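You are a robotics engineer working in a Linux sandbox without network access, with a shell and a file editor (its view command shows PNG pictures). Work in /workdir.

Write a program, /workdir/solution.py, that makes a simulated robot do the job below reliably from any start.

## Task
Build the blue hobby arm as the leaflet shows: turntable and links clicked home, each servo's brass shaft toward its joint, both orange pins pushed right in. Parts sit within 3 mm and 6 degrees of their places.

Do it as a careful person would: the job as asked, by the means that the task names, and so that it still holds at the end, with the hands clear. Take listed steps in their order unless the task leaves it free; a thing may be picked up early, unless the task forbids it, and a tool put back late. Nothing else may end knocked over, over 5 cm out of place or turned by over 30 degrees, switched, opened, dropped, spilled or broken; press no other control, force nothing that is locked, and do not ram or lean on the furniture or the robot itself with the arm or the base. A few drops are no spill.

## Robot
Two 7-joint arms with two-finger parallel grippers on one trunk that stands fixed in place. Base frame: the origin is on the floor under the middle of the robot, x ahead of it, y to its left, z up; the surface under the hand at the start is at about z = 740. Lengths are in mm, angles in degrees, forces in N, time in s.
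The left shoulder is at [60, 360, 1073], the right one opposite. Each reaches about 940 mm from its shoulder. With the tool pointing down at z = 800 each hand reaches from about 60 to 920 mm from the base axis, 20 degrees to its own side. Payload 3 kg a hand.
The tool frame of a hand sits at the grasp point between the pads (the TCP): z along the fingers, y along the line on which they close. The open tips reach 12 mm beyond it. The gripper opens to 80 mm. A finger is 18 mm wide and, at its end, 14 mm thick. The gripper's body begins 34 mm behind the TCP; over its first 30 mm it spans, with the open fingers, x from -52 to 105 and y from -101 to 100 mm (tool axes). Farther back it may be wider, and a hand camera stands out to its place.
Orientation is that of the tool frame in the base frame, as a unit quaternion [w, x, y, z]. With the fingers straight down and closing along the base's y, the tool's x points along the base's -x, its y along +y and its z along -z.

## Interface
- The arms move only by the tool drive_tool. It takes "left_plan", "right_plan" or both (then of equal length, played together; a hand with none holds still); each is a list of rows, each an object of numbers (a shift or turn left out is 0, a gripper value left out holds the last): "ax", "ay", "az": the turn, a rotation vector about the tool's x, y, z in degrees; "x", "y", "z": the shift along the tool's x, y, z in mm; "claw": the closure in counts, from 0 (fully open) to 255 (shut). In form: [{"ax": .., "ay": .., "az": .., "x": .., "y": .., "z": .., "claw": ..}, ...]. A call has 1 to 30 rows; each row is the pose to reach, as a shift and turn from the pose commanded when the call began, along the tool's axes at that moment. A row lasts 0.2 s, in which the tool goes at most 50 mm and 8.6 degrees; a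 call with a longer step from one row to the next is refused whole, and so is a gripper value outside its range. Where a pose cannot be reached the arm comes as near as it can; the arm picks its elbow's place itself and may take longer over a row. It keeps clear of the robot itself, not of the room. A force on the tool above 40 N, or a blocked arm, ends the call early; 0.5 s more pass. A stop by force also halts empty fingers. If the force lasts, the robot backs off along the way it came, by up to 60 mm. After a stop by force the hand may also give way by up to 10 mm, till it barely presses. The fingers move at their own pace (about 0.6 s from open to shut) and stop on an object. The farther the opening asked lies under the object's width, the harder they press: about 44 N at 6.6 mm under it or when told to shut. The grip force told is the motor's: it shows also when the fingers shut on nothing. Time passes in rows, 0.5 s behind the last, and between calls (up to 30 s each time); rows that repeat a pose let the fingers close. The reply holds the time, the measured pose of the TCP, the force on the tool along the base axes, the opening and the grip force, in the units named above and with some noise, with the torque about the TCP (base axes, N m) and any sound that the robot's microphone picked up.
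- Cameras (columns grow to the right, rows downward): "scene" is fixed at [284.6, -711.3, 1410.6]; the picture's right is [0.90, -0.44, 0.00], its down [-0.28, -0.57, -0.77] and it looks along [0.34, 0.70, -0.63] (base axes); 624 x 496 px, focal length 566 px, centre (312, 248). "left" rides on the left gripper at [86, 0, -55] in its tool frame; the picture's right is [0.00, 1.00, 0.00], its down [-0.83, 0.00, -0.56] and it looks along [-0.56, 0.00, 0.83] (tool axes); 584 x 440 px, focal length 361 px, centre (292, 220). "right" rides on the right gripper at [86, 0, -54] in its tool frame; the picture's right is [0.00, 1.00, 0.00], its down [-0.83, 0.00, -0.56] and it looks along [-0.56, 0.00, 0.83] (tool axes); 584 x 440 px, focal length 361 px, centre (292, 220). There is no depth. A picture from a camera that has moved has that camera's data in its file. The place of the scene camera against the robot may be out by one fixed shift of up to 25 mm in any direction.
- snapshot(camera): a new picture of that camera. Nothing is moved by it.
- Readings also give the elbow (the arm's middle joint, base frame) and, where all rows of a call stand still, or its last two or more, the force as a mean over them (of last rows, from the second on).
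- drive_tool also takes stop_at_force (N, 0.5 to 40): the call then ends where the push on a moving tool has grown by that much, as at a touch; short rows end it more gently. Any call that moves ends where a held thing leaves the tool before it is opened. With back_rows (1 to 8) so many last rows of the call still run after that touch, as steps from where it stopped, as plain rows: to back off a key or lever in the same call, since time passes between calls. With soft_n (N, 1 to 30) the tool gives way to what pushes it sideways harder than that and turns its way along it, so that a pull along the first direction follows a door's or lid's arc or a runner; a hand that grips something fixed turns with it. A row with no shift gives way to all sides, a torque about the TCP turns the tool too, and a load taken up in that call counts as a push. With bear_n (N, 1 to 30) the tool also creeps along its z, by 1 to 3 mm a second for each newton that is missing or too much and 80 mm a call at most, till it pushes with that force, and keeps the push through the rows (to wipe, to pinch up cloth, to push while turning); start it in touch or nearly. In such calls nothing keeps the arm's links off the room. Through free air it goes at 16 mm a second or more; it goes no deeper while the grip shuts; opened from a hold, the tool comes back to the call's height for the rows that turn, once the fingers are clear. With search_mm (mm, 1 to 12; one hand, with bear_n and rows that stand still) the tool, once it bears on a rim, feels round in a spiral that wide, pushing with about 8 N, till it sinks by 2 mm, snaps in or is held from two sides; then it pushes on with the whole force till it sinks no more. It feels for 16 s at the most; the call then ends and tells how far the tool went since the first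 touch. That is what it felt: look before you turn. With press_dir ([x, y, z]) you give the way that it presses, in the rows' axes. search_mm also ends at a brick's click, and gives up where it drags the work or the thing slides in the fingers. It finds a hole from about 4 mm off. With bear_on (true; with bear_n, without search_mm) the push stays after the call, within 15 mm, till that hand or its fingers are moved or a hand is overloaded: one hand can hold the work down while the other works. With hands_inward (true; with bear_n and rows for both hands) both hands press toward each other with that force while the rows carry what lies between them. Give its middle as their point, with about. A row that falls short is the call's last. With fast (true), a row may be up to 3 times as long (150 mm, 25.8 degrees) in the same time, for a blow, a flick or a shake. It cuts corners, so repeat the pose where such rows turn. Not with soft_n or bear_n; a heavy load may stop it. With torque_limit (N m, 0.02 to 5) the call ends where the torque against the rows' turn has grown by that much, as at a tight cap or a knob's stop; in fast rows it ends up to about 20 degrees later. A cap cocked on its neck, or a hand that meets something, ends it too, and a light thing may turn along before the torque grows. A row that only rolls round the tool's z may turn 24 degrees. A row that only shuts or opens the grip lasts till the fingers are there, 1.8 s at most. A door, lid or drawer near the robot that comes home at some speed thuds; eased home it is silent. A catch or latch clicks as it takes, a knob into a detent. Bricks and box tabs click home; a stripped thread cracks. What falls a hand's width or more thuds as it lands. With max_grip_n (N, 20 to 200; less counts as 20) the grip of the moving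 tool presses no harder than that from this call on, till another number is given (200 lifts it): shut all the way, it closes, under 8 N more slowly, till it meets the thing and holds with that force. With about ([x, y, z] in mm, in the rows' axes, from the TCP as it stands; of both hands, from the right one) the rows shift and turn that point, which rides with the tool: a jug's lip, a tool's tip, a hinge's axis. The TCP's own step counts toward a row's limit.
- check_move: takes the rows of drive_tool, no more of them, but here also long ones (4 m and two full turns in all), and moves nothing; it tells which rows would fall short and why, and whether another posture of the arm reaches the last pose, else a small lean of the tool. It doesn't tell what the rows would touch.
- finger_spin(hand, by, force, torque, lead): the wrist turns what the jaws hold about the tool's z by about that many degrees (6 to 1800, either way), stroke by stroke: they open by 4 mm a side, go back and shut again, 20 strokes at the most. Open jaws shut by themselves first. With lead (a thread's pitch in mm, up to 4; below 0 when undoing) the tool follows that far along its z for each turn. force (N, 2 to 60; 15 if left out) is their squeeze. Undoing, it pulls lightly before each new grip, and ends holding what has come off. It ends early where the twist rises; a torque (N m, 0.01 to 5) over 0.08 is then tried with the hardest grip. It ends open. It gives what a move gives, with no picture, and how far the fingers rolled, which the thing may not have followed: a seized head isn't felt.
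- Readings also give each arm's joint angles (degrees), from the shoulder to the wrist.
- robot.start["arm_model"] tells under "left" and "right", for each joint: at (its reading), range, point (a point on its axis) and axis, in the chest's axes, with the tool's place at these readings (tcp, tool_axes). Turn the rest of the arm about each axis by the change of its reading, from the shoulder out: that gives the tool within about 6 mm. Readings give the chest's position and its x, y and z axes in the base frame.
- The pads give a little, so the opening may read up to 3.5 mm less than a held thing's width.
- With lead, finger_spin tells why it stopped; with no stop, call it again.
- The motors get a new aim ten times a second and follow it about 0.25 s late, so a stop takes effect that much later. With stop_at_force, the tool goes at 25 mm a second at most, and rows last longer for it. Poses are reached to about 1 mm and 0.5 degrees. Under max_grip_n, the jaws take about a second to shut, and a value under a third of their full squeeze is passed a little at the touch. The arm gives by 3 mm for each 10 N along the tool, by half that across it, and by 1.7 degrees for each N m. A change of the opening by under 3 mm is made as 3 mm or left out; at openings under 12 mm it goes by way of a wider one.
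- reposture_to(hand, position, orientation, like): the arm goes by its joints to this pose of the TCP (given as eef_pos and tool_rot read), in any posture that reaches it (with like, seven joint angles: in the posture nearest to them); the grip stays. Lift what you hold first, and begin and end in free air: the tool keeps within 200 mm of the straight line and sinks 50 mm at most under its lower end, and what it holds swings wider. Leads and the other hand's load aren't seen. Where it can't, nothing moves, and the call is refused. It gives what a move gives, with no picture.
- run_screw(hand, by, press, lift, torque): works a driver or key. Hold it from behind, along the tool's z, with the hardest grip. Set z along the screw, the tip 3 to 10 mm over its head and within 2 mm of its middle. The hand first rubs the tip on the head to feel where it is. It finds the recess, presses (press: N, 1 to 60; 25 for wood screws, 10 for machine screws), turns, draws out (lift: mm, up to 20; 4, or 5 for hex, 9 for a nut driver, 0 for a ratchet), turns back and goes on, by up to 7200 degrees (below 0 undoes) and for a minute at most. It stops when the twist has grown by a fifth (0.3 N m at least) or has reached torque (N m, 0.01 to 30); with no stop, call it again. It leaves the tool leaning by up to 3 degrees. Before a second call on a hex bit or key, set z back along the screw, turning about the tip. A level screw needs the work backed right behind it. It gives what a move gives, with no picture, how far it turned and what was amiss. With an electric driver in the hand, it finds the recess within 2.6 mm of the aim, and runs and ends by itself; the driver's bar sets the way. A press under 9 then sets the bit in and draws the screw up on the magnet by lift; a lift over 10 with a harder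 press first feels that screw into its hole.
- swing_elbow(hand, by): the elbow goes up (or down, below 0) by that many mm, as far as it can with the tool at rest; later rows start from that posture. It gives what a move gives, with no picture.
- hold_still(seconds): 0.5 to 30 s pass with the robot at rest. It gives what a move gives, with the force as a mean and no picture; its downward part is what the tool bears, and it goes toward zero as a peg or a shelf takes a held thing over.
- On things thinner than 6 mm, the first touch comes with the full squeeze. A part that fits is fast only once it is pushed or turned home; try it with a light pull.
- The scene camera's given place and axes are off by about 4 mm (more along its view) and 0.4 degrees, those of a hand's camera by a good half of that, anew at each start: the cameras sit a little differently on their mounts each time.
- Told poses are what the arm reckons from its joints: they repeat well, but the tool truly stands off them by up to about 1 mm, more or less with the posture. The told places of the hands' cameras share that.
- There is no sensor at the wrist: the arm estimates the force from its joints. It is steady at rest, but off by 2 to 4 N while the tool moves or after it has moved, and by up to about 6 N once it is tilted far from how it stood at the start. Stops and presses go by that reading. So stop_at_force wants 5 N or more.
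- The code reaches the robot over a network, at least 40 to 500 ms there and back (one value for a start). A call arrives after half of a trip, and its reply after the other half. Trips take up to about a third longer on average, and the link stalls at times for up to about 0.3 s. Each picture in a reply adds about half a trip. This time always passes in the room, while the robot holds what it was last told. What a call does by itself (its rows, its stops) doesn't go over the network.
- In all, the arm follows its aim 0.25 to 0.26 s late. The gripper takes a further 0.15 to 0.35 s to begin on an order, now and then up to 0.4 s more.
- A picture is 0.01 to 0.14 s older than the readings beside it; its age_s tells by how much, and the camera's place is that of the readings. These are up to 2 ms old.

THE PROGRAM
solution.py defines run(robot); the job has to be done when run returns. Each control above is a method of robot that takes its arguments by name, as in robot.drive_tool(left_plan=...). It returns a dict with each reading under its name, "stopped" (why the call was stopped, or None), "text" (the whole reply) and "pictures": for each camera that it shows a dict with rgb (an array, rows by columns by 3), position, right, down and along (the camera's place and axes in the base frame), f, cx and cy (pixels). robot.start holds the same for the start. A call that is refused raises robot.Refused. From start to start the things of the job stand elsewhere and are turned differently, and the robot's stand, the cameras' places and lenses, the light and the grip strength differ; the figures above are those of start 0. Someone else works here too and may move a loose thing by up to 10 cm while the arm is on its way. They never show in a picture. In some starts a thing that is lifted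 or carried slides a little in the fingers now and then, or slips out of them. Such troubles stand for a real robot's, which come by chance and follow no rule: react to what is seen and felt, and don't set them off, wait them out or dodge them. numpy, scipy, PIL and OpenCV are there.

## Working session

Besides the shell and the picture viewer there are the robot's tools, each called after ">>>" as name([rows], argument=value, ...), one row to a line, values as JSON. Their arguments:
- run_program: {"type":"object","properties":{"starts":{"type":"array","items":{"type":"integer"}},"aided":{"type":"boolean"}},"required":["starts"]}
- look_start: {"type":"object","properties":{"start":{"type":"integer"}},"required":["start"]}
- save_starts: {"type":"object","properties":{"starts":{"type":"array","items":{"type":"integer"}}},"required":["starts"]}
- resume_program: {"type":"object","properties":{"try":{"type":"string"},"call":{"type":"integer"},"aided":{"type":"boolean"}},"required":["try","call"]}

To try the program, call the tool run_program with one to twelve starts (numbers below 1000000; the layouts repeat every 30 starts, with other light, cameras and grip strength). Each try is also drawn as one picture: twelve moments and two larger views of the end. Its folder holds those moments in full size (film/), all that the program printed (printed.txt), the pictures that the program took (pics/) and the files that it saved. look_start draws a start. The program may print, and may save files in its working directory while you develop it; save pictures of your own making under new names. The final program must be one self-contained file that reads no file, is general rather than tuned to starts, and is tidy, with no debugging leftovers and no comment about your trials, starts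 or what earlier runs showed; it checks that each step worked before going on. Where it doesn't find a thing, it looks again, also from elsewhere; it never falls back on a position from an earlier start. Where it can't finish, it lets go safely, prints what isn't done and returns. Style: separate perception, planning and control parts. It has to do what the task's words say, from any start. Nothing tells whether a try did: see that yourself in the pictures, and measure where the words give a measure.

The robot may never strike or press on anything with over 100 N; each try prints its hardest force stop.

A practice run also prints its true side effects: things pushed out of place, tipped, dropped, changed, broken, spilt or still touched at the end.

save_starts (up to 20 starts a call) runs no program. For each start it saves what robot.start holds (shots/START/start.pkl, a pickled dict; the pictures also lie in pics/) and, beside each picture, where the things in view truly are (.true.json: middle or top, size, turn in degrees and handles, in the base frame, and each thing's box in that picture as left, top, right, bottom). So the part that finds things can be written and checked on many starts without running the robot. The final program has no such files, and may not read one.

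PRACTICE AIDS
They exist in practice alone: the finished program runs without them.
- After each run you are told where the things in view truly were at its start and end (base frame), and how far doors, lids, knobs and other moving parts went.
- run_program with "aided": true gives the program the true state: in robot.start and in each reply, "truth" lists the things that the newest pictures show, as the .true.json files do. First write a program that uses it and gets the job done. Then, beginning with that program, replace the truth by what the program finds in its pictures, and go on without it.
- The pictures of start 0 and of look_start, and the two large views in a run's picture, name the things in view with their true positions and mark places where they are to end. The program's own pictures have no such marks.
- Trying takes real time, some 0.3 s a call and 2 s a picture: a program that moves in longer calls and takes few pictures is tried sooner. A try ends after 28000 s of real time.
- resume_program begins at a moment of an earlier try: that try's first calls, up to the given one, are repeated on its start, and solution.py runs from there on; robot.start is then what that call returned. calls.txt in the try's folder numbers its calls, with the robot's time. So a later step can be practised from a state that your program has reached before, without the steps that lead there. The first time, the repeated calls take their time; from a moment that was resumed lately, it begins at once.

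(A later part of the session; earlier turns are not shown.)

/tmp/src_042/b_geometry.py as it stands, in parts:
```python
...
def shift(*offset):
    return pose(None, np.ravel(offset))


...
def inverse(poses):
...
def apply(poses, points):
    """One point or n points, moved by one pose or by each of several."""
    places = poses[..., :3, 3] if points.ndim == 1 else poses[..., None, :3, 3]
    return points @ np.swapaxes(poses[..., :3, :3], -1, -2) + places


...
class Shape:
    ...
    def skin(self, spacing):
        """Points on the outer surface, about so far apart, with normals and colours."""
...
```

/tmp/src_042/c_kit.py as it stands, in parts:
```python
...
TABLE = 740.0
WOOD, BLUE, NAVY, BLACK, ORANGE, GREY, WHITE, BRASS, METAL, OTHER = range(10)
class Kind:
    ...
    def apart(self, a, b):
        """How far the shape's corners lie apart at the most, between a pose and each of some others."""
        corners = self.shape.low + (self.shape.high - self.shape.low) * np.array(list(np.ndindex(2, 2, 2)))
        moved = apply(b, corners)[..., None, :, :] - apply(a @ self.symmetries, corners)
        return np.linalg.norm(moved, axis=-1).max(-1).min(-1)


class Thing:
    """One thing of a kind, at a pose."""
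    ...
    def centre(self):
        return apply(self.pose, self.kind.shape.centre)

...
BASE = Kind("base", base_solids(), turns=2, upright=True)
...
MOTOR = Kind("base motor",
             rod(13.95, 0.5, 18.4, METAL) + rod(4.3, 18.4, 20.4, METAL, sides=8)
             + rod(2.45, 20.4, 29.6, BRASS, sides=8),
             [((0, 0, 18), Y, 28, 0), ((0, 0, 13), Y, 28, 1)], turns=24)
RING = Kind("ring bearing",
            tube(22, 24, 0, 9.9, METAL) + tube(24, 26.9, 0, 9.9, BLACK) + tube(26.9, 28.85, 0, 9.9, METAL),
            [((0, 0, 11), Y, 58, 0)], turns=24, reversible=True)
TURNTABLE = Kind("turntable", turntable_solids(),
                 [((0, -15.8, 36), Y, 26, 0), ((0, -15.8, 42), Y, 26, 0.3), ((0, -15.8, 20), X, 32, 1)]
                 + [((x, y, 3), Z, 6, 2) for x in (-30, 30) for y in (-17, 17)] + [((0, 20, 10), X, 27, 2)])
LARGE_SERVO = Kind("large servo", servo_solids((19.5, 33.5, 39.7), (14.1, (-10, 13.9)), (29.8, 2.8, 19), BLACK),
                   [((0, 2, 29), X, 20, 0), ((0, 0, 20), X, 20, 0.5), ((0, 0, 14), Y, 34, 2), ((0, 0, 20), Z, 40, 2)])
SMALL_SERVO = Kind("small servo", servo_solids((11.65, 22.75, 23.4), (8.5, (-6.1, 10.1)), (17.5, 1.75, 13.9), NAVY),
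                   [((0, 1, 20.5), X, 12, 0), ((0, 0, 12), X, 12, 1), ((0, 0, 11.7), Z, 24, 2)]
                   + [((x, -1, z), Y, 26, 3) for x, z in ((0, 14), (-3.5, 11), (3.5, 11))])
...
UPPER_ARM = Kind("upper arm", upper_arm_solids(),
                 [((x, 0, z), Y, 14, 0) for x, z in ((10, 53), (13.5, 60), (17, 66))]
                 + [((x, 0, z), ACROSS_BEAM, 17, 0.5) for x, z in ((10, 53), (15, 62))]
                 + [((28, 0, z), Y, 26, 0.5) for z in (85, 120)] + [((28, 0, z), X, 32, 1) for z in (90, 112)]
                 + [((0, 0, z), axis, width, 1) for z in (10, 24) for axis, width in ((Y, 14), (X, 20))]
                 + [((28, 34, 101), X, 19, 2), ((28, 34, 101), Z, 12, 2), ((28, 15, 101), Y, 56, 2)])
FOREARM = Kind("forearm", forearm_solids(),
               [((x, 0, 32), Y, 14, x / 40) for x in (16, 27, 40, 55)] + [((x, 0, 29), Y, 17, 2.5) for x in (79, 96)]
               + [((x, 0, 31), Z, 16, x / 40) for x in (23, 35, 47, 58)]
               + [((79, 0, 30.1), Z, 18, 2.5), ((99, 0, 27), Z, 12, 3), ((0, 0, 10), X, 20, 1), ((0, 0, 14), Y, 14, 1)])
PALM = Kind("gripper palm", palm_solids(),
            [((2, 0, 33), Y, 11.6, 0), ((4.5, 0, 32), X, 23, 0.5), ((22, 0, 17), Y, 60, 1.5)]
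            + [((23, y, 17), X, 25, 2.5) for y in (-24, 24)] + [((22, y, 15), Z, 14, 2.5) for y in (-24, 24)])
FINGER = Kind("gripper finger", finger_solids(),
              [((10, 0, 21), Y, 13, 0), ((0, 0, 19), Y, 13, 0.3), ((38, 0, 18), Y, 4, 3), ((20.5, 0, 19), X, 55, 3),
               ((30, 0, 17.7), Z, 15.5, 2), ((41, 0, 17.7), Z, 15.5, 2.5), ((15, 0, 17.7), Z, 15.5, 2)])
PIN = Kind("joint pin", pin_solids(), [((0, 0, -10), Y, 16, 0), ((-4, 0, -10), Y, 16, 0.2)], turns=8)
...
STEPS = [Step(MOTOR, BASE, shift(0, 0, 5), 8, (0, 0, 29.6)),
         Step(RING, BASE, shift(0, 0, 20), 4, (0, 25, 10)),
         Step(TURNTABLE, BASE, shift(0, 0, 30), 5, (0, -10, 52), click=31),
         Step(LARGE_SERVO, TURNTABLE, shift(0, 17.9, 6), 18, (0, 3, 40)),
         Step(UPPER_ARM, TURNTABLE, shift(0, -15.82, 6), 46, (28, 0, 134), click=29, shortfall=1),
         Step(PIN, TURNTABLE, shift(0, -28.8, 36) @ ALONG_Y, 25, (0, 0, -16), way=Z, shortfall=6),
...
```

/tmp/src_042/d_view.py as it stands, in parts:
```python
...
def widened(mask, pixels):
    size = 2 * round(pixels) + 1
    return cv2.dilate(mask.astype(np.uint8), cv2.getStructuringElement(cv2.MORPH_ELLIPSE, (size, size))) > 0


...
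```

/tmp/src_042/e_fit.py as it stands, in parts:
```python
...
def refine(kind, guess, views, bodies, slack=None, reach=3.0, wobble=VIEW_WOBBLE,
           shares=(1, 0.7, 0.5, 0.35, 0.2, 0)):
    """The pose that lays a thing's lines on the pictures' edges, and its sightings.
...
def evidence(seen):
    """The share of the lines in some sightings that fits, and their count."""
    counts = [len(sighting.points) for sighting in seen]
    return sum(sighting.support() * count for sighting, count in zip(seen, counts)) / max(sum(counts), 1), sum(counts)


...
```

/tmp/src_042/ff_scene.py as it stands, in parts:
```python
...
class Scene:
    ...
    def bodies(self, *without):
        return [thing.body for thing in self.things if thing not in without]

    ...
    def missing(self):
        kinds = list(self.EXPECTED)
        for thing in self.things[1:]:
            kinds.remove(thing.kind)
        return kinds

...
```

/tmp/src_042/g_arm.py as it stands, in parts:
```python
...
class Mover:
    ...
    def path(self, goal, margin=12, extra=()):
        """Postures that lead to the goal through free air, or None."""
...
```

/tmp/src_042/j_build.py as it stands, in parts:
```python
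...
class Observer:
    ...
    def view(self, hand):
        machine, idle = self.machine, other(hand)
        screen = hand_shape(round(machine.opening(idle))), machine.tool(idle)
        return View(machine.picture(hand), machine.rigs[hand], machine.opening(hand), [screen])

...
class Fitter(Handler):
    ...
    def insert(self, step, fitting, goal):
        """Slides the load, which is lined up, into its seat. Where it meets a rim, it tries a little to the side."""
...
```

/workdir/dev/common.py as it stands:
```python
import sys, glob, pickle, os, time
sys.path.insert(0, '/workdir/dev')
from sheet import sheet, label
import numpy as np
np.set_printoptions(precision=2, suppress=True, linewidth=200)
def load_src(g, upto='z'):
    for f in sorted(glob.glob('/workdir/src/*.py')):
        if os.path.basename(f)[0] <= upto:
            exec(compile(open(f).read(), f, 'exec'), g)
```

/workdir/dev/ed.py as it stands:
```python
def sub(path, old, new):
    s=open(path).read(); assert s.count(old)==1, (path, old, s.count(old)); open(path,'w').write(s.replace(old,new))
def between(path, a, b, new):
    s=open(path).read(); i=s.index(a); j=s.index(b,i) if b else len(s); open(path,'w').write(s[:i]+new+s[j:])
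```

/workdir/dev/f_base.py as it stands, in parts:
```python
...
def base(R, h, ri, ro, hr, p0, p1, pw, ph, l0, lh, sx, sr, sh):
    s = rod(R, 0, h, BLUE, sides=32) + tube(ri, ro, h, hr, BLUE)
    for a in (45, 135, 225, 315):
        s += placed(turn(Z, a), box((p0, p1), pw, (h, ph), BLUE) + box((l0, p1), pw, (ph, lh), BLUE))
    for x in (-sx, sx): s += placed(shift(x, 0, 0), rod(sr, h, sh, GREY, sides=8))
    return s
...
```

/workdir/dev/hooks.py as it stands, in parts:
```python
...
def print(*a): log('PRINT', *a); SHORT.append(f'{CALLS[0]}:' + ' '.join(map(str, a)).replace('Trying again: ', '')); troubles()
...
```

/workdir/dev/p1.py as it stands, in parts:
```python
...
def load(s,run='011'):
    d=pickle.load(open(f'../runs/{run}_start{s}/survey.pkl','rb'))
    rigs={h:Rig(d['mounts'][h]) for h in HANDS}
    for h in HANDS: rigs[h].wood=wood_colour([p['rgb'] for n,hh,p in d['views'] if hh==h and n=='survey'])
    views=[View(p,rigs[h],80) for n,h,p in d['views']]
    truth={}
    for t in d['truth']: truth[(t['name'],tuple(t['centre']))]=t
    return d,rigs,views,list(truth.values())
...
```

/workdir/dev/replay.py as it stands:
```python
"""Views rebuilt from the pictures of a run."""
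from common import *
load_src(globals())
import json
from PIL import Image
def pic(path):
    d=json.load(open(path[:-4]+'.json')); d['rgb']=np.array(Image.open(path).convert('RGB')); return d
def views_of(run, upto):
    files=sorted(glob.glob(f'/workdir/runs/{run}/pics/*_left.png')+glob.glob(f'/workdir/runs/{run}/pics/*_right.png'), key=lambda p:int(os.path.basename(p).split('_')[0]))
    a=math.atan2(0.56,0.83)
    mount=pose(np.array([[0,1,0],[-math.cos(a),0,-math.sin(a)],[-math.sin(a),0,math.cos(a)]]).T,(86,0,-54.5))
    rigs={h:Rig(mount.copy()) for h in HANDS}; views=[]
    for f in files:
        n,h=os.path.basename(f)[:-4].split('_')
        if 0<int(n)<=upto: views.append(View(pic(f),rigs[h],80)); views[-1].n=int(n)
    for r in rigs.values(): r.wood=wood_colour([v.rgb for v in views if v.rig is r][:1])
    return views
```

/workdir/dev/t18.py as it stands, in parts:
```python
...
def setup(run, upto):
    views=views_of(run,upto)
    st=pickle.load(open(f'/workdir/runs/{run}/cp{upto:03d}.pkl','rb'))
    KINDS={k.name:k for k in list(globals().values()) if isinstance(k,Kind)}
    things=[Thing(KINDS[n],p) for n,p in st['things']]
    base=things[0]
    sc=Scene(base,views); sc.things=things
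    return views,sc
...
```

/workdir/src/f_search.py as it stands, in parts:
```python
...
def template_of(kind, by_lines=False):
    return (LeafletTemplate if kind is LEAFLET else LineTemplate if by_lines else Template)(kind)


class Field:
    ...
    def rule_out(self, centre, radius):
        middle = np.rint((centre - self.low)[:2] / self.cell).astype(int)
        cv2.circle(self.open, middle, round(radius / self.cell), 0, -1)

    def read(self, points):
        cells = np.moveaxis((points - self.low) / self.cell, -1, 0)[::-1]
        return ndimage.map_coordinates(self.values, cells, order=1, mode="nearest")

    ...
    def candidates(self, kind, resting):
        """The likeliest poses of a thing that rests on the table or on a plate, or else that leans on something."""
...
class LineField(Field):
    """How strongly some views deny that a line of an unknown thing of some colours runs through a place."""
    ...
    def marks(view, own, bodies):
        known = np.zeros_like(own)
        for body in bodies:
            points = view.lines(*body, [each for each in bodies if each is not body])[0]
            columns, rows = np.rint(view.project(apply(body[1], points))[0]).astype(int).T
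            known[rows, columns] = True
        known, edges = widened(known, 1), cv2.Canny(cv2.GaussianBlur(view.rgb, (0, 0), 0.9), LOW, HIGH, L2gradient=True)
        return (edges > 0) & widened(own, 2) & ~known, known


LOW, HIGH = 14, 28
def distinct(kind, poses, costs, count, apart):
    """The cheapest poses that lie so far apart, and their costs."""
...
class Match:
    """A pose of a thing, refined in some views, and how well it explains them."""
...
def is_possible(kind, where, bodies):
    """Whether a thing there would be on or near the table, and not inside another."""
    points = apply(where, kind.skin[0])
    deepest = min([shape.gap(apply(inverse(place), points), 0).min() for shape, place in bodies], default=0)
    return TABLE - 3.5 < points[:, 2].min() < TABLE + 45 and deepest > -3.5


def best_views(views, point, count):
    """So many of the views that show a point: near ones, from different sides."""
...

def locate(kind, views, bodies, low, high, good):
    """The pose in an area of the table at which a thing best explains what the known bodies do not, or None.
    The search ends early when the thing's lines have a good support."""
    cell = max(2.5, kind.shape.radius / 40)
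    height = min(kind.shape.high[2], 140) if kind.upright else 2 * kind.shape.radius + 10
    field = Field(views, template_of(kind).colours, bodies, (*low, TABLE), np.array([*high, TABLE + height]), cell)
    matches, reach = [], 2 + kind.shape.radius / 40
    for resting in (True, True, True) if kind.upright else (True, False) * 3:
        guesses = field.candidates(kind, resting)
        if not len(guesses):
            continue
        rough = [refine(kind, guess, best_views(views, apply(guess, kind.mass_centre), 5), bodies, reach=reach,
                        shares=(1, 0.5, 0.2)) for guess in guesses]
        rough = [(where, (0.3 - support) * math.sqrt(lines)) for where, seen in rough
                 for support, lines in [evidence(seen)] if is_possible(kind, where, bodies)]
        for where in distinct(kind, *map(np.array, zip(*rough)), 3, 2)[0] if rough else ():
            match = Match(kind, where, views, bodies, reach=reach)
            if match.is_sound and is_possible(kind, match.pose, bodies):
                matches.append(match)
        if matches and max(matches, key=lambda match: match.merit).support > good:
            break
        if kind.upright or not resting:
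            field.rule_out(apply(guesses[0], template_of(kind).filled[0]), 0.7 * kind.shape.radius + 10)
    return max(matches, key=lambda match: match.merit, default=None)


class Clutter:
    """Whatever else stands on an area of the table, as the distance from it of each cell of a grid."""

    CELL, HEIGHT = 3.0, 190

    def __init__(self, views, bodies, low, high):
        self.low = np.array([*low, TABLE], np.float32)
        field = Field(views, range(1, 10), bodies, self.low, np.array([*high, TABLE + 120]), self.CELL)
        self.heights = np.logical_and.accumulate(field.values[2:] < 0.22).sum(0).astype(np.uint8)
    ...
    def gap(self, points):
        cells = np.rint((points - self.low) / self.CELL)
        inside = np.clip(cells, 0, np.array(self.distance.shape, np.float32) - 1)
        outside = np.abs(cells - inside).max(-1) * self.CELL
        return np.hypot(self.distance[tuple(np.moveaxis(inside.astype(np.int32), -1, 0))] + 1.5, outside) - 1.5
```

View /workdir/m.png

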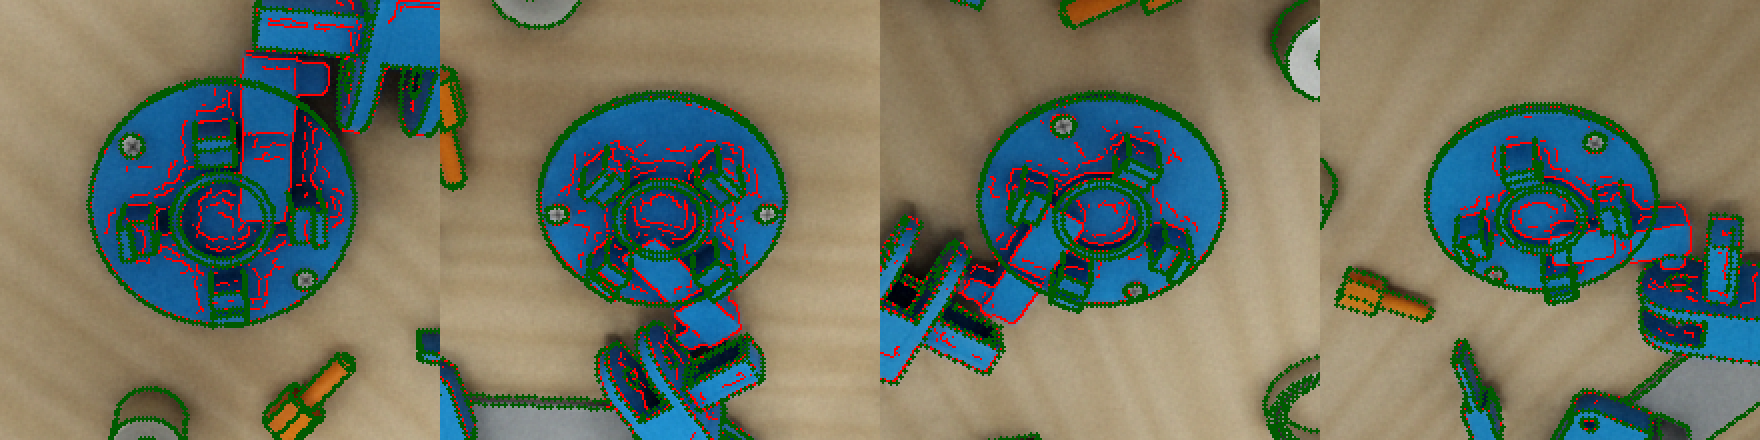

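```bash
cd /workdir; export OMP_NUM_THREADS=1 OPENBLAS_NUM_THREADS=1; cat > dev/t18c.py <<'E'
import sys; sys.path.insert(0,'/workdir/dev')
exec(open('/workdir/dev/t18.py').read().split("if __name__")[0])
import re
runs=sys.argv[1:]
for run in runs:
    cp=sorted(int(os.path.basename(p)[2:-4]) for p in glob.glob(f'/workdir/runs/{run}/cp*.pkl'))[0]
    views,sc=setup(run,cp); mid=sc.base.centre[:2]
    if run.endswith(('18','48')):
        T=shift(sc.base.centre-np.array([619.75,15.31,sc.base.centre[2]]))@np.load('/tmp/f18.npy')
        sc.things.append(Thing(FINGER,Match(FINGER,T,views,sc.bodies(),reach=3).pose))
    for th in sc.things:
        if th.kind not in (FINGER,PALM,FOREARM,UPPER_ARM): continue
        d=np.linalg.norm(th.centre[:2]-mid)
        if th.kind is not FINGER and d>80 and th.kind is not FOREARM: continue
        out=[]
        for LOW,HIGH,cell in ((14,28,2.5),(25,50,2.5),(40,80,2.5),(25,50,2.0)):
            c=th.centre[:2]
            f=LineField(views,[BLUE],sc.bodies(th),(*(c-150),TABLE),np.array([*(c+150),TABLE+2*th.kind.shape.radius+10]),cell)
            r=[]
            for resting in (True,False):
                g=f.candidates(th.kind,resting); a=[th.kind.apart(th.pose,x) for x in g]
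                hit=[i for i,x in enumerate(a) if x<7+th.kind.shape.radius/20]
                r.append(str(hit[0]) if hit else '-')
            out.append('/'.join(r))
        print(run,th.kind.name,round(d),out,flush=True)
E
(python3 dev/t18c.py 042_start48 038_start18 042_start79 042_start31 > /tmp/a.txt 2>&1 &  python3 dev/t18c.py 042_start75 040_start28 040_start29 040_start22 > /tmp/b.txt 2>&1; wait); cat /tmp/a.txt /tmp/b.txt
```

```text
042_start48 forearm 179 ['0/-', '0/-', '0/-', '0/0']
042_start48 gripper finger 113 ['0/0', '0/0', '0/0', '0/0']
042_start48 gripper finger 34 ['0/-', '0/-', '0/-', '0/1']
038_start18 forearm 180 ['0/0', '0/0', '0/0', '0/0']
038_start18 gripper finger 113 ['0/0', '0/0', '0/0', '0/0']
038_start18 gripper finger 34 ['0/0', '0/0', '0/0', '0/0']
042_start79 forearm 202 ['0/-', '0/-', '0/-', '0/-']
042_start79 gripper finger 48 ['0/0', '0/0', '0/0', '0/0']
042_start79 gripper finger 315 ['0/0', '0/0', '0/0', '0/0']
042_start31 upper arm 59 ['-/0', '-/0', '-/0', '-/0']
042_start31 forearm 166 ['0/0', '0/0', '0/0', '0/0']
042_start31 gripper finger 119 ['0/0', '0/0', '0/0', '0/0']
042_start31 gripper finger 274 ['0/0', '0/0', '0/0', '0/1']
042_start75 forearm 281 ['0/-', '0/-', '0/-', '0/-']
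042_start75 gripper finger 69 ['0/0', '0/0', '0/0', '0/-']
042_start75 gripper finger 210 ['0/0', '0/0', '0/0', '0/0']
040_start28 upper arm 57 ['0/0', '0/0', '0/0', '0/0']
040_start28 forearm 115 ['0/-', '0/-', '0/-', '0/-']
040_start28 gripper finger 124 ['0/0', '0/0', '0/0', '0/0']
040_start28 gripper finger 314 ['0/0', '0/0', '0/0', '0/0']
040_start29 upper arm 60 ['0/0', '0/0', '0/0', '0/0']
040_start29 forearm 130 ['0/-', '0/-', '0/-', '0/-']
040_start29 gripper finger 178 ['0/0', '0/0', '0/0', '0/0']
040_start29 gripper finger 304 ['0/0', '0/0', '0/0', '0/0']
040_start22 gripper finger 310 ['0/0', '0/0', '0/0', '0/0']
040_start22 gripper finger 401 ['0/0', '0/0', '0/0', '0/0']
```

```bash
cd /workdir; export OMP_NUM_THREADS=1 OPENBLAS_NUM_THREADS=1; python3 - <<'E'
import sys; sys.path.insert(0,'dev')
from ed import *
p='src/f_search.py'
sub(p,'''        known, edges = widened(known, 1), cv2.Canny(cv2.GaussianBlur(view.rgb, (0, 0), 0.9), LOW, HIGH, L2gradient=True)
        return (edges > 0) & widened(own, 2) & ~known, known


LOW, HIGH = 14, 28
''','''        known, edges = widened(known, 1), cv2.Canny(cv2.GaussianBlur(view.rgb, (0, 0), 0.9), 25, 50, L2gradient=True)
        return (edges > 0) & widened(own, 2) & ~known, known


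''')
s=open(p).read()
a=s.index('def locate('); b=s.index('class Clutter')
s=s[:a]+'''def likely_poses(kind, views, bodies, low, high):
    """Batches of poses that a thing may have in an area of the table: first by its colours, then by its lines."""
    template, cell = template_of(kind), max(2.5, kind.shape.radius / 40)
    height = min(kind.shape.high[2], 140) if kind.upright else 2 * kind.shape.radius + 10
    for sort, rounds in [(Field, (True,) * 3)] if kind.upright else [(Field, (True, False) * 3),
                                                                     (LineField, (True, False))]:
        field = sort(views, template.colours, bodies, (*low, TABLE), np.array([*high, TABLE + height]), cell)
        for resting in rounds:
            guesses = field.candidates(kind, resting)
            if len(guesses):
                yield guesses
                if kind.upright or not resting:
                    field.rule_out(apply(guesses[0], template.filled[0]), 0.7 * kind.shape.radius + 10)


def locate(kind, views, bodies, low, high, good):
    """The pose in an area of the table at which a thing best explains what the known bodies do not, or None.
    The search ends early when the thing's lines have a good support."""
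    matches, reach = [], 2 + kind.shape.radius / 40
    for guesses in likely_poses(kind, views, bodies, low, high):
        rough = [refine(kind, guess, best_views(views, apply(guess, kind.mass_centre), 5), bodies, reach=reach,
                        shares=(1, 0.5, 0.2)) for guess in guesses]
        rough = [(where, (0.3 - support) * math.sqrt(lines)) for where, seen in rough
                 for support, lines in [evidence(seen)] if is_possible(kind, where, bodies)]
        for where in distinct(kind, *map(np.array, zip(*rough)), 3, 2)[0] if rough else ():
            match = Match(kind, where, views, bodies, reach=reach)
            if match.is_sound and is_possible(kind, match.pose, bodies):
                matches.append(match)
        if matches and max(matches, key=lambda match: match.merit).support > good:
            break
    return max(matches, key=lambda match: match.merit, default=None)


'''+s[b:]
open(p,'w').write(s)
E
cat > dev/t18d.py <<'E'
import sys; sys.path.insert(0,'/workdir/dev')
exec(open('/workdir/dev/t18.py').read().split("if __name__")[0])
_lp=likely_poses; STAGE=[0]; LOGM=[]
def likely_poses(*a):
    for i,g in enumerate(_lp(*a)): STAGE[0]=i; yield g
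_M=Match
class Match(_M):
    def __init__(s,*a,**k): super().__init__(*a,**k); s.stage=STAGE[0]
for run in sys.argv[1:]:
    cp=sorted(int(os.path.basename(p)[2:-4]) for p in glob.glob(f'/workdir/runs/{run}/cp*.pkl'))[0]
    views,sc=setup(run,cp); mid=sc.base.centre[:2]
    low,high=mid+(-400,-480),mid+(300,290)
    for k in sc.missing()+[None,FINGER,PALM,FOREARM,SMALL_SERVO,LARGE_SERVO,MOTOR,RING,PIN]:
        if k is None: print('phantoms'); continue
        t0=time.time(); real=k in sc.missing()
        m=locate(k,views,sc.bodies(),low,high,sc.good)
        print(run,k.name,m and (m.stage,round(m.support,2),round(m.likeness,2),round(m.merit,1),(apply(m.pose,k.shape.centre)-sc.base.centre).round()),'good',round(sc.good,2),round(time.time()-t0),flush=True)
        if m and real: sc.things.append(Thing(k,m.pose))
E
(timeout 560 python3 dev/t18d.py 042_start48 038_start18 042_start79 042_start31 > /tmp/a.txt 2>&1 &  timeout 560 python3 dev/t18d.py 040_start22 042_start75 040_start28 040_start29  > /tmp/b.txt 2>&1; wait); cat /tmp/a.txt /tmp/b.txt
```

```text
Traceback (most recent call last):
  File "/workdir/dev/t18d.py", line 17, in <module>
    print(run,k.name,m and (m.stage,round(m.support,2),round(m.likeness,2),round(m.merit,1),(apply(m.pose,k.shape.centre)-sc.base.centre).round()),'good',round(sc.good,2),round(time.time()-t0),flush=True)
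                            ^^^^^^^
AttributeError: 'Match' object has no attribute 'stage'
Traceback (most recent call last):
  File "/workdir/dev/t18d.py", line 17, in <module>
    print(run,k.name,m and (m.stage,round(m.support,2),round(m.likeness,2),round(m.merit,1),(apply(m.pose,k.shape.centre)-sc.base.centre).round()),'good',round(sc.good,2),round(time.time()-t0),flush=True)
                            ^^^^^^^
AttributeError: 'Match' object has no attribute 'stage'
```

```bash
cd /workdir; export OMP_NUM_THREADS=1 OPENBLAS_NUM_THREADS=1; sed -i 's/^for run in sys.argv/import replay; replay.Match=Match; replay.likely_poses=likely_poses\nfor run in sys.argv/' dev/t18d.py
(timeout 570 python3 dev/t18d.py 042_start48 038_start18 042_start79 042_start31 > /tmp/a.txt 2>&1 &  timeout 570 python3 dev/t18d.py 040_start22 042_start75 040_start28 040_start29  > /tmp/b.txt 2>&1; wait); cat /tmp/a.txt /tmp/b.txt
```

```text
042_start48 gripper finger (6, np.float64(0.7), 0.99, np.float64(20.0), array([34.,  5.,  0.])) good 0.56 19
phantoms
042_start48 gripper finger None good 0.56 20
042_start48 gripper palm None good 0.56 23
042_start48 forearm (6, np.float64(0.76), 0.94, np.float64(28.8), array([ 105., -145.,    2.])) good 0.56 23
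042_start48 small servo (7, np.float64(0.59), 0.43, np.float64(4.4), array([-161., -132.,    2.])) good 0.56 18
042_start48 large servo None good 0.56 21
042_start48 base motor None good 0.56 15
042_start48 ring bearing (6, np.float64(0.77), 0.49, np.float64(19.9), array([-63., 136.,  -7.])) good 0.56 20
042_start48 joint pin (0, np.float64(0.68), 0.93, np.float64(15.8), array([-34., -76.,  -4.])) good 0.56 3
038_start18 gripper finger (6, np.float64(0.73), 0.99, np.float64(21.5), array([34.,  5.,  0.])) good 0.59 18
phantoms
038_start18 gripper finger None good 0.59 21
038_start18 gripper palm None good 0.59 24
038_start18 forearm None good 0.59 26
038_start18 small servo (6, np.float64(0.63), 0.73, np.float64(5.8), array([139.,   1.,   1.])) good 0.59 16
038_start18 large servo None good 0.59 19
038_start18 base motor None good 0.59 15
038_start18 ring bearing (6, np.float64(0.82), 0.54, np.float64(22.9), array([-63., 136.,  -7.])) good 0.59 20
038_start18 joint pin (0, np.float64(0.74), 0.93, np.float64(13.7), array([-168.,  -74.,   -4.])) good 0.59 3
phantoms
042_start79 gripper finger None good 0.6 23
042_start79 gripper palm None good 0.6 25
042_start79 forearm None good 0.6 24
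042_start79 small servo None good 0.6 19
042_start79 large servo None good 0.6 21
042_start79 base motor (6, np.float64(0.63), 0.92, np.float64(14.0), array([-111.,  -59.,    3.])) good 0.6 12
042_start79 ring bearing (6, np.float64(0.78), 0.5, np.float64(16.4), array([-209.,   69.,   -7.])) good 0.6 22
042_start79 joint pin (0, np.float64(0.67), 0.95, np.float64(14.9), array([ -64., -118.,   -4.])) good 0.6 3
phantoms
042_start31 gripper finger None good 0.62 22
042_start31 gripper palm None good 0.62 22
042_start31 forearm None good 0.62 33
040_start22 forearm (6, np.float64(0.76), 0.98, np.float64(31.3), array([ 123., -125.,    1.])) good 0.63 24
phantoms
040_start22 gripper finger None good 0.63 20
040_start22 gripper palm None good 0.63 21
040_start22 forearm None good 0.63 23
040_start22 small servo (7, np.float64(0.65), 0.65, np.float64(5.9), array([126., -21.,   1.])) good 0.63 17
040_start22 large servo (3, np.float64(0.51), 0.66, np.float64(2.3), array([-384., -333.,    6.])) good 0.63 21
040_start22 base motor (3, np.float64(0.53), 0.66, np.float64(1.6), array([-362., -480.,   50.])) good 0.63 14
040_start22 ring bearing (6, np.float64(0.81), 0.5, np.float64(19.7), array([-185.,   25.,   -7.])) good 0.63 20
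040_start22 joint pin (0, np.float64(0.73), 0.95, np.float64(14.4), array([  42., -159.,   -4.])) good 0.63 2
phantoms
042_start75 gripper finger None good 0.56 21
042_start75 gripper palm None good 0.56 23
042_start75 forearm None good 0.56 25
042_start75 small servo None good 0.56 18
042_start75 large servo (5, np.float64(0.63), 0.5, np.float64(2.5), array([-359., -362.,   46.])) good 0.56 16
042_start75 base motor (3, np.float64(0.49), 1.0, np.float64(2.0), array([-379., -458.,    3.])) good 0.56 12
042_start75 ring bearing (6, np.float64(0.73), 0.47, np.float64(14.3), array([-170.,  130.,   -7.])) good 0.56 20
042_start75 joint pin (0, np.float64(0.68), 0.89, np.float64(13.1), array([-120., -109.,   -4.])) good 0.56 2
phantoms
040_start28 gripper finger None good 0.58 22
040_start28 gripper palm None good 0.58 24
040_start28 forearm (2, np.float64(0.82), 0.95, np.float64(35.8), array([ 64., -96.,  -1.])) good 0.58 12
040_start28 small servo (7, np.float64(0.57), 0.56, np.float64(4.2), array([111., -17.,  -0.])) good 0.58 20
040_start28 large servo None good 0.58 21
040_start28 base motor None good 0.58 13
040_start28 ring bearing (6, np.float64(0.82), 0.5, np.float64(21.0), array([-79., 177.,  -7.])) good 0.58 21
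040_start28 joint pin (0, np.float64(0.7), 0.94, np.float64(14.4), array([ -76., -133.,   -4.])) good 0.58 2
phantoms
040_start29 gripper finger None good 0.57 24
040_start29 gripper palm None good 0.57 22
040_start29 forearm (6, np.float64(0.73), 0.95, np.float64(23.9), array([114., -63.,   1.])) good 0.57 28
040_start29 small servo None good 0.57 18
040_start29 large servo None good 0.57 20
040_start29 base motor None good 0.57 14
```

```bash
cd /workdir; export OMP_NUM_THREADS=1 OPENBLAS_NUM_THREADS=1; python3 - <<'E'
import sys; sys.path.insert(0,'dev')
from ed import *
p='src/f_search.py'
sub(p,'''    for sort, rounds in [(Field, (True,) * 3)] if kind.upright else [(Field, (True, False) * 3),
                                                                     (LineField, (True, False))]:
''','''    passes = [(Field, (True,) * 3 if kind.upright else (True, False) * 3), (LineField, (True, False))]
    for sort, rounds in passes if BLUE in template.colours else passes[:1]:
''')
sub(p,'''first by its colours, then by its lines."""''','''by its colours and, if blue, by its lines."""''')
sub(p,'''    points = apply(where, kind.skin[0])
    deepest = min([shape.gap(apply(inverse(place), points), 0).min() for shape, place in bodies], default=0)
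    return TABLE - 3.5 < points[:, 2].min() < TABLE + 45 and deepest > -3.5
''','''    points = apply(where, kind.skin[0])
    gaps = np.min([shape.gap(apply(inverse(place), points), 1) for shape, place in bodies], 0)
    return TABLE - 3.5 < points[:, 2].min() < TABLE + 45 and gaps.min() > -3.5 and np.mean(gaps < 1) < 0.6
''')
E
grep -n "is_possible" src/*.py; awk 'length>120{print FILENAME": "FNR}' src/*.py
sed -i 's/\[None,FINGER,PALM,FOREARM,SMALL_SERVO,LARGE_SERVO,MOTOR,RING,PIN\]/[None,FINGER,FOREARM,UPPER_ARM,TURNTABLE,PIN]/' dev/t18d.py
(timeout 570 python3 dev/t18d.py 042_start48 042_start79 042_start31 > /tmp/a.txt 2>&1 &  timeout 570 python3 dev/t18d.py 040_start22  040_start28 040_start29  > /tmp/b.txt 2>&1; wait); cat /tmp/a.txt /tmp/b.txt
```

```text
src/f_search.py:222:def is_possible(kind, where, bodies):
src/f_search.py:265:                 for support, lines in [evidence(seen)] if is_possible(kind, where, bodies)]
src/f_search.py:268:            if match.is_sound and is_possible(kind, match.pose, bodies):
042_start48 gripper finger (6, np.float64(0.7), 0.99, np.float64(20.0), array([34.,  5.,  0.])) good 0.56 21
phantoms
042_start48 gripper finger None good 0.56 21
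042_start48 forearm None good 0.56 27
042_start48 upper arm None good 0.56 30
042_start48 turntable None good 0.56 26
042_start48 joint pin None good 0.56 11
phantoms
042_start79 gripper finger None good 0.6 22
042_start79 forearm None good 0.6 24
042_start79 upper arm None good 0.6 28
042_start79 turntable None good 0.6 22
042_start79 joint pin None good 0.6 10
phantoms
042_start31 gripper finger None good 0.62 23
042_start31 forearm None good 0.62 31
042_start31 upper arm None good 0.62 30
042_start31 turntable None good 0.62 27
042_start31 joint pin None good 0.62 12
040_start22 forearm (6, np.float64(0.76), 0.98, np.float64(31.3), array([ 123., -125.,    1.])) good 0.63 25
phantoms
040_start22 gripper finger None good 0.63 22
040_start22 forearm None good 0.63 23
040_start22 upper arm None good 0.63 35
040_start22 turntable None good 0.63 27
040_start22 joint pin None good 0.63 12
phantoms
040_start28 gripper finger None good 0.58 23
040_start28 forearm None good 0.58 29
040_start28 upper arm None good 0.58 32
040_start28 turntable None good 0.58 27
040_start28 joint pin None good 0.58 12
phantoms
040_start29 gripper finger None good 0.57 20
040_start29 forearm None good 0.57 31
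040_start29 upper arm None good 0.57 32
040_start29 turntable None good 0.57 29
040_start29 joint pin None good 0.57 12
```

```bash
cd /workdir; export OMP_NUM_THREADS=1 OPENBLAS_NUM_THREADS=1; sed -i 's/np.mean(gaps < 1) < 0.6/np.mean(gaps < 1) < 0.8/' src/f_search.py; cat > dev/endstat.py <<'E'
import sys; sys.path.insert(0,'/workdir/dev')
from common import *
load_src(globals())
KINDS={k.name:k for k in list(globals().values()) if isinstance(k,Kind)}
for d in sorted(sum([glob.glob(f'/workdir/runs/{a}*') for a in sys.argv[1:]],[])):
    cps=sorted(glob.glob(d+'/cp*.pkl'),key=lambda p:int(os.path.basename(p)[2:-4]))
    if not cps: continue
    st=pickle.load(open(cps[-1],'rb'))
    if len(st['built'])<12: continue
    P={s:st['things'][i][1] for s,i in st['built'].items()}
    seats={BASE:st['things'][0][1]}; out=[]
    for i,s in enumerate(STEPS):
        seat=seats[s.parent]@s.seat; seats[s.kind]=seat
        loc=inverse(seat)@P[i]
        if s.kind is PIN:
            ax=P[i][:3,2]; n=seat[:3,2]
            out.append(f'pin yaw {math.degrees(np.cross(n,ax)[2]):+.1f} droop {math.degrees(ax[2]):+.1f} tot {math.degrees(math.acos(ax@n)):.1f}')
        elif s.kind in (TURNTABLE,FOREARM,PALM,FINGER):
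            c=apply(P[i],s.kind.shape.centre)-apply(seat,s.kind.shape.centre)
            out.append(f'{s.kind.name[-6:-2]} {math.degrees(math.atan2(loc[1,0],loc[0,0])):+.1f} d{np.linalg.norm(c):.1f}')
    print(d[-11:],' | '.join(out))
E
python3 dev/endstat.py 040 041 042
```

```text
040_start21 ntab -0.6 d0.5 | pin yaw -0.8 droop +3.1 tot 3.2 | orea -0.1 d0.7 | pin yaw +0.1 droop +2.9 tot 2.9 | r pa +0.0 d1.1 | fing +0.1 d1.0 | fing -0.4 d1.2
040_start22 ntab +0.2 d0.6 | pin yaw +0.5 droop +3.2 tot 3.3 | orea +0.4 d0.7 | pin yaw +0.4 droop +2.8 tot 2.8 | r pa +1.6 d1.1 | fing +0.1 d1.5 | fing +0.1 d1.2
040_start23 ntab -0.3 d0.6 | pin yaw -1.1 droop +3.8 tot 4.0 | orea +0.5 d0.3 | pin yaw +0.3 droop +3.1 tot 3.1 | r pa +0.7 d0.5 | fing -1.0 d0.5 | fing +0.2 d0.9
040_start24 ntab -0.6 d0.9 | pin yaw -1.0 droop +4.0 tot 4.1 | orea +0.5 d0.7 | pin yaw +0.9 droop +3.2 tot 3.3 | r pa +0.3 d0.4 | fing +0.3 d0.6 | fing +0.8 d0.4
040_start25 ntab -0.4 d0.5 | pin yaw -0.7 droop +2.8 tot 2.9 | orea -0.4 d0.6 | pin yaw +0.6 droop +2.2 tot 2.3 | r pa +0.4 d1.1 | fing -1.1 d1.8 | fing -0.1 d1.5
040_start26 ntab -0.5 d0.6 | pin yaw -0.2 droop +3.0 tot 3.0 | orea -0.5 d0.4 | pin yaw +0.5 droop +2.3 tot 2.4 | r pa +0.0 d0.3 | fing -1.1 d0.7 | fing -0.1 d0.7
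040_start27 ntab +0.0 d0.6 | pin yaw +0.2 droop +3.3 tot 3.3 | orea +0.1 d0.7 | pin yaw +0.4 droop +2.5 tot 2.5 | r pa -0.4 d0.9 | fing -0.6 d1.5 | fing +0.2 d0.6
040_start28 ntab -0.1 d0.5 | pin yaw -0.4 droop +3.0 tot 3.0 | orea +0.0 d0.4 | pin yaw +0.2 droop +3.0 tot 3.0 | r pa +1.2 d0.6 | fing -0.9 d0.5 | fing +0.4 d0.9
040_start29 ntab -0.0 d0.5 | pin yaw -1.1 droop +4.1 tot 4.3 | orea +0.1 d0.4 | pin yaw +0.0 droop +2.9 tot 2.8 | r pa +1.1 d0.5 | fing +0.1 d0.7 | fing -0.2 d0.7
041_start32 ntab +0.1 d0.3 | pin yaw +0.1 droop +3.3 tot 3.3 | orea +0.6 d0.4 | pin yaw +0.5 droop +2.8 tot 2.8 | r pa +2.2 d1.4 | fing -0.1 d1.2 | fing +1.0 d2.4
041_start34 ntab -0.2 d0.6 | pin yaw -1.1 droop +3.6 tot 3.7 | orea +0.3 d0.4 | pin yaw -0.2 droop +2.6 tot 2.6 | r pa +0.1 d0.5 | fing +0.1 d0.4 | fing +0.5 d0.6
041_start35 ntab +0.1 d0.5 | pin yaw -0.1 droop +3.1 tot 3.1 | orea +0.1 d0.6 | pin yaw +0.7 droop +2.4 tot 2.5 | r pa -0.4 d0.6 | fing +0.2 d1.0 | fing +0.0 d0.3
041_start36 ntab +0.3 d0.8 | pin yaw +1.2 droop +3.2 tot 3.4 | orea +0.9 d0.7 | pin yaw +1.0 droop +2.5 tot 2.7 | r pa +1.0 d1.9 | fing +0.8 d2.5 | fing +1.9 d2.5
041_start38 ntab +0.0 d0.5 | pin yaw +0.0 droop +3.1 tot 3.1 | orea +0.8 d1.3 | pin yaw +1.1 droop +2.7 tot 3.0 | r pa +1.1 d1.8 | fing -0.0 d1.9 | fing +1.6 d2.5
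041_start40 ntab -0.1 d0.6 | pin yaw -1.3 droop +3.7 tot 3.9 | orea -0.3 d0.8 | pin yaw +1.7 droop +2.9 tot 3.3 | r pa -0.4 d1.1 | fing -0.9 d1.4 | fing -0.1 d0.8
041_start41 ntab +0.1 d0.5 | pin yaw +0.3 droop +2.8 tot 2.8 | orea +0.5 d0.6 | pin yaw +0.6 droop +2.6 tot 2.7 | r pa +1.0 d1.0 | fing -0.2 d0.9 | fing +0.2 d1.7
041_start43 ntab -0.2 d0.7 | pin yaw -0.5 droop +3.8 tot 3.8 | orea +0.2 d0.3 | pin yaw +0.3 droop +2.7 tot 2.7 | r pa -0.3 d0.7 | fing -0.1 d0.7 | fing +0.8 d0.8
041_start44 ntab -0.3 d0.8 | pin yaw +0.6 droop +3.7 tot 3.8 | orea -0.1 d0.7 | pin yaw +0.2 droop +2.1 tot 2.1 | r pa +2.0 d0.5 | fing -1.0 d1.0 | fing -0.8 d1.2
041_start46 ntab -0.1 d0.6 | pin yaw -1.0 droop +3.4 tot 3.5 | orea +0.2 d0.5 | pin yaw +0.7 droop +2.9 tot 3.0 | r pa -1.0 d0.7 | fing +0.0 d1.1 | fing +0.4 d0.6
042_start31 ntab -0.7 d0.8 | pin yaw -0.2 droop +2.8 tot 2.8 | orea -0.5 d1.1 | pin yaw -0.4 droop +2.6 tot 2.6 | r pa -0.3 d1.4 | fing -0.2 d1.5 | fing +0.2 d1.5
042_start37 ntab +0.0 d0.8 | pin yaw +1.3 droop +3.2 tot 3.5 | orea +0.2 d0.7 | pin yaw +0.4 droop +2.6 tot 2.7 | r pa +0.2 d0.8 | fing -0.9 d0.6 | fing -0.0 d0.9
042_start47 ntab -0.5 d0.7 | pin yaw -1.0 droop +2.9 tot 3.1 | orea -0.2 d0.4 | pin yaw -0.1 droop +2.7 tot 2.7 | r pa -0.3 d1.0 | fing -1.0 d1.6 | fing +0.1 d0.7
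042_start48 ntab -0.2 d0.5 | pin yaw -0.3 droop +3.3 tot 3.3 | orea -0.1 d0.8 | pin yaw +0.4 droop +2.4 tot 2.4 | r pa +0.1 d0.7 | fing -0.0 d1.2 | fing -0.2 d0.5
042_start60 ntab -0.1 d0.6 | pin yaw +1.3 droop +3.5 tot 3.8 | orea +0.5 d0.5 | pin yaw +1.2 droop +2.7 tot 2.9 | r pa +0.3 d1.2 | fing +0.2 d1.3 | fing +0.8 d1.3
042_start63 ntab +0.0 d0.6 | pin yaw +1.7 droop +3.2 tot 3.6 | orea +0.5 d0.6 | pin yaw +1.0 droop +2.5 tot 2.7 | r pa +0.5 d1.0 | fing +0.1 d1.5 | fing +0.3 d1.2
042_start69 ntab +0.0 d0.5 | pin yaw -0.4 droop +3.0 tot 3.0 | orea -0.1 d0.2 | pin yaw +1.0 droop +2.7 tot 2.8 | r pa +1.1 d0.8 | fing -0.5 d0.9 | fing +0.6 d1.6
042_start72 ntab +0.1 d0.4 | pin yaw -1.2 droop +3.6 tot 3.8 | orea +0.2 d0.5 | pin yaw +1.2 droop +3.0 tot 3.3 | r pa +0.4 d1.2 | fing -0.4 d0.8 | fing +0.8 d1.7
042_start75 ntab -0.6 d0.6 | pin yaw -1.3 droop +3.8 tot 4.1 | orea -0.6 d1.4 | pin yaw -0.0 droop +2.6 tot 2.6 | r pa -0.9 d2.0 | fing -0.4 d2.4 | fing +0.1 d2.3
042_start79 ntab -0.6 d0.6 | pin yaw -0.2 droop +3.7 tot 3.7 | orea -0.1 d0.2 | pin yaw -0.0 droop +2.3 tot 2.3 | r pa -0.1 d0.8 | fing -1.0 d0.7 | fing +0.2 d1.0
```

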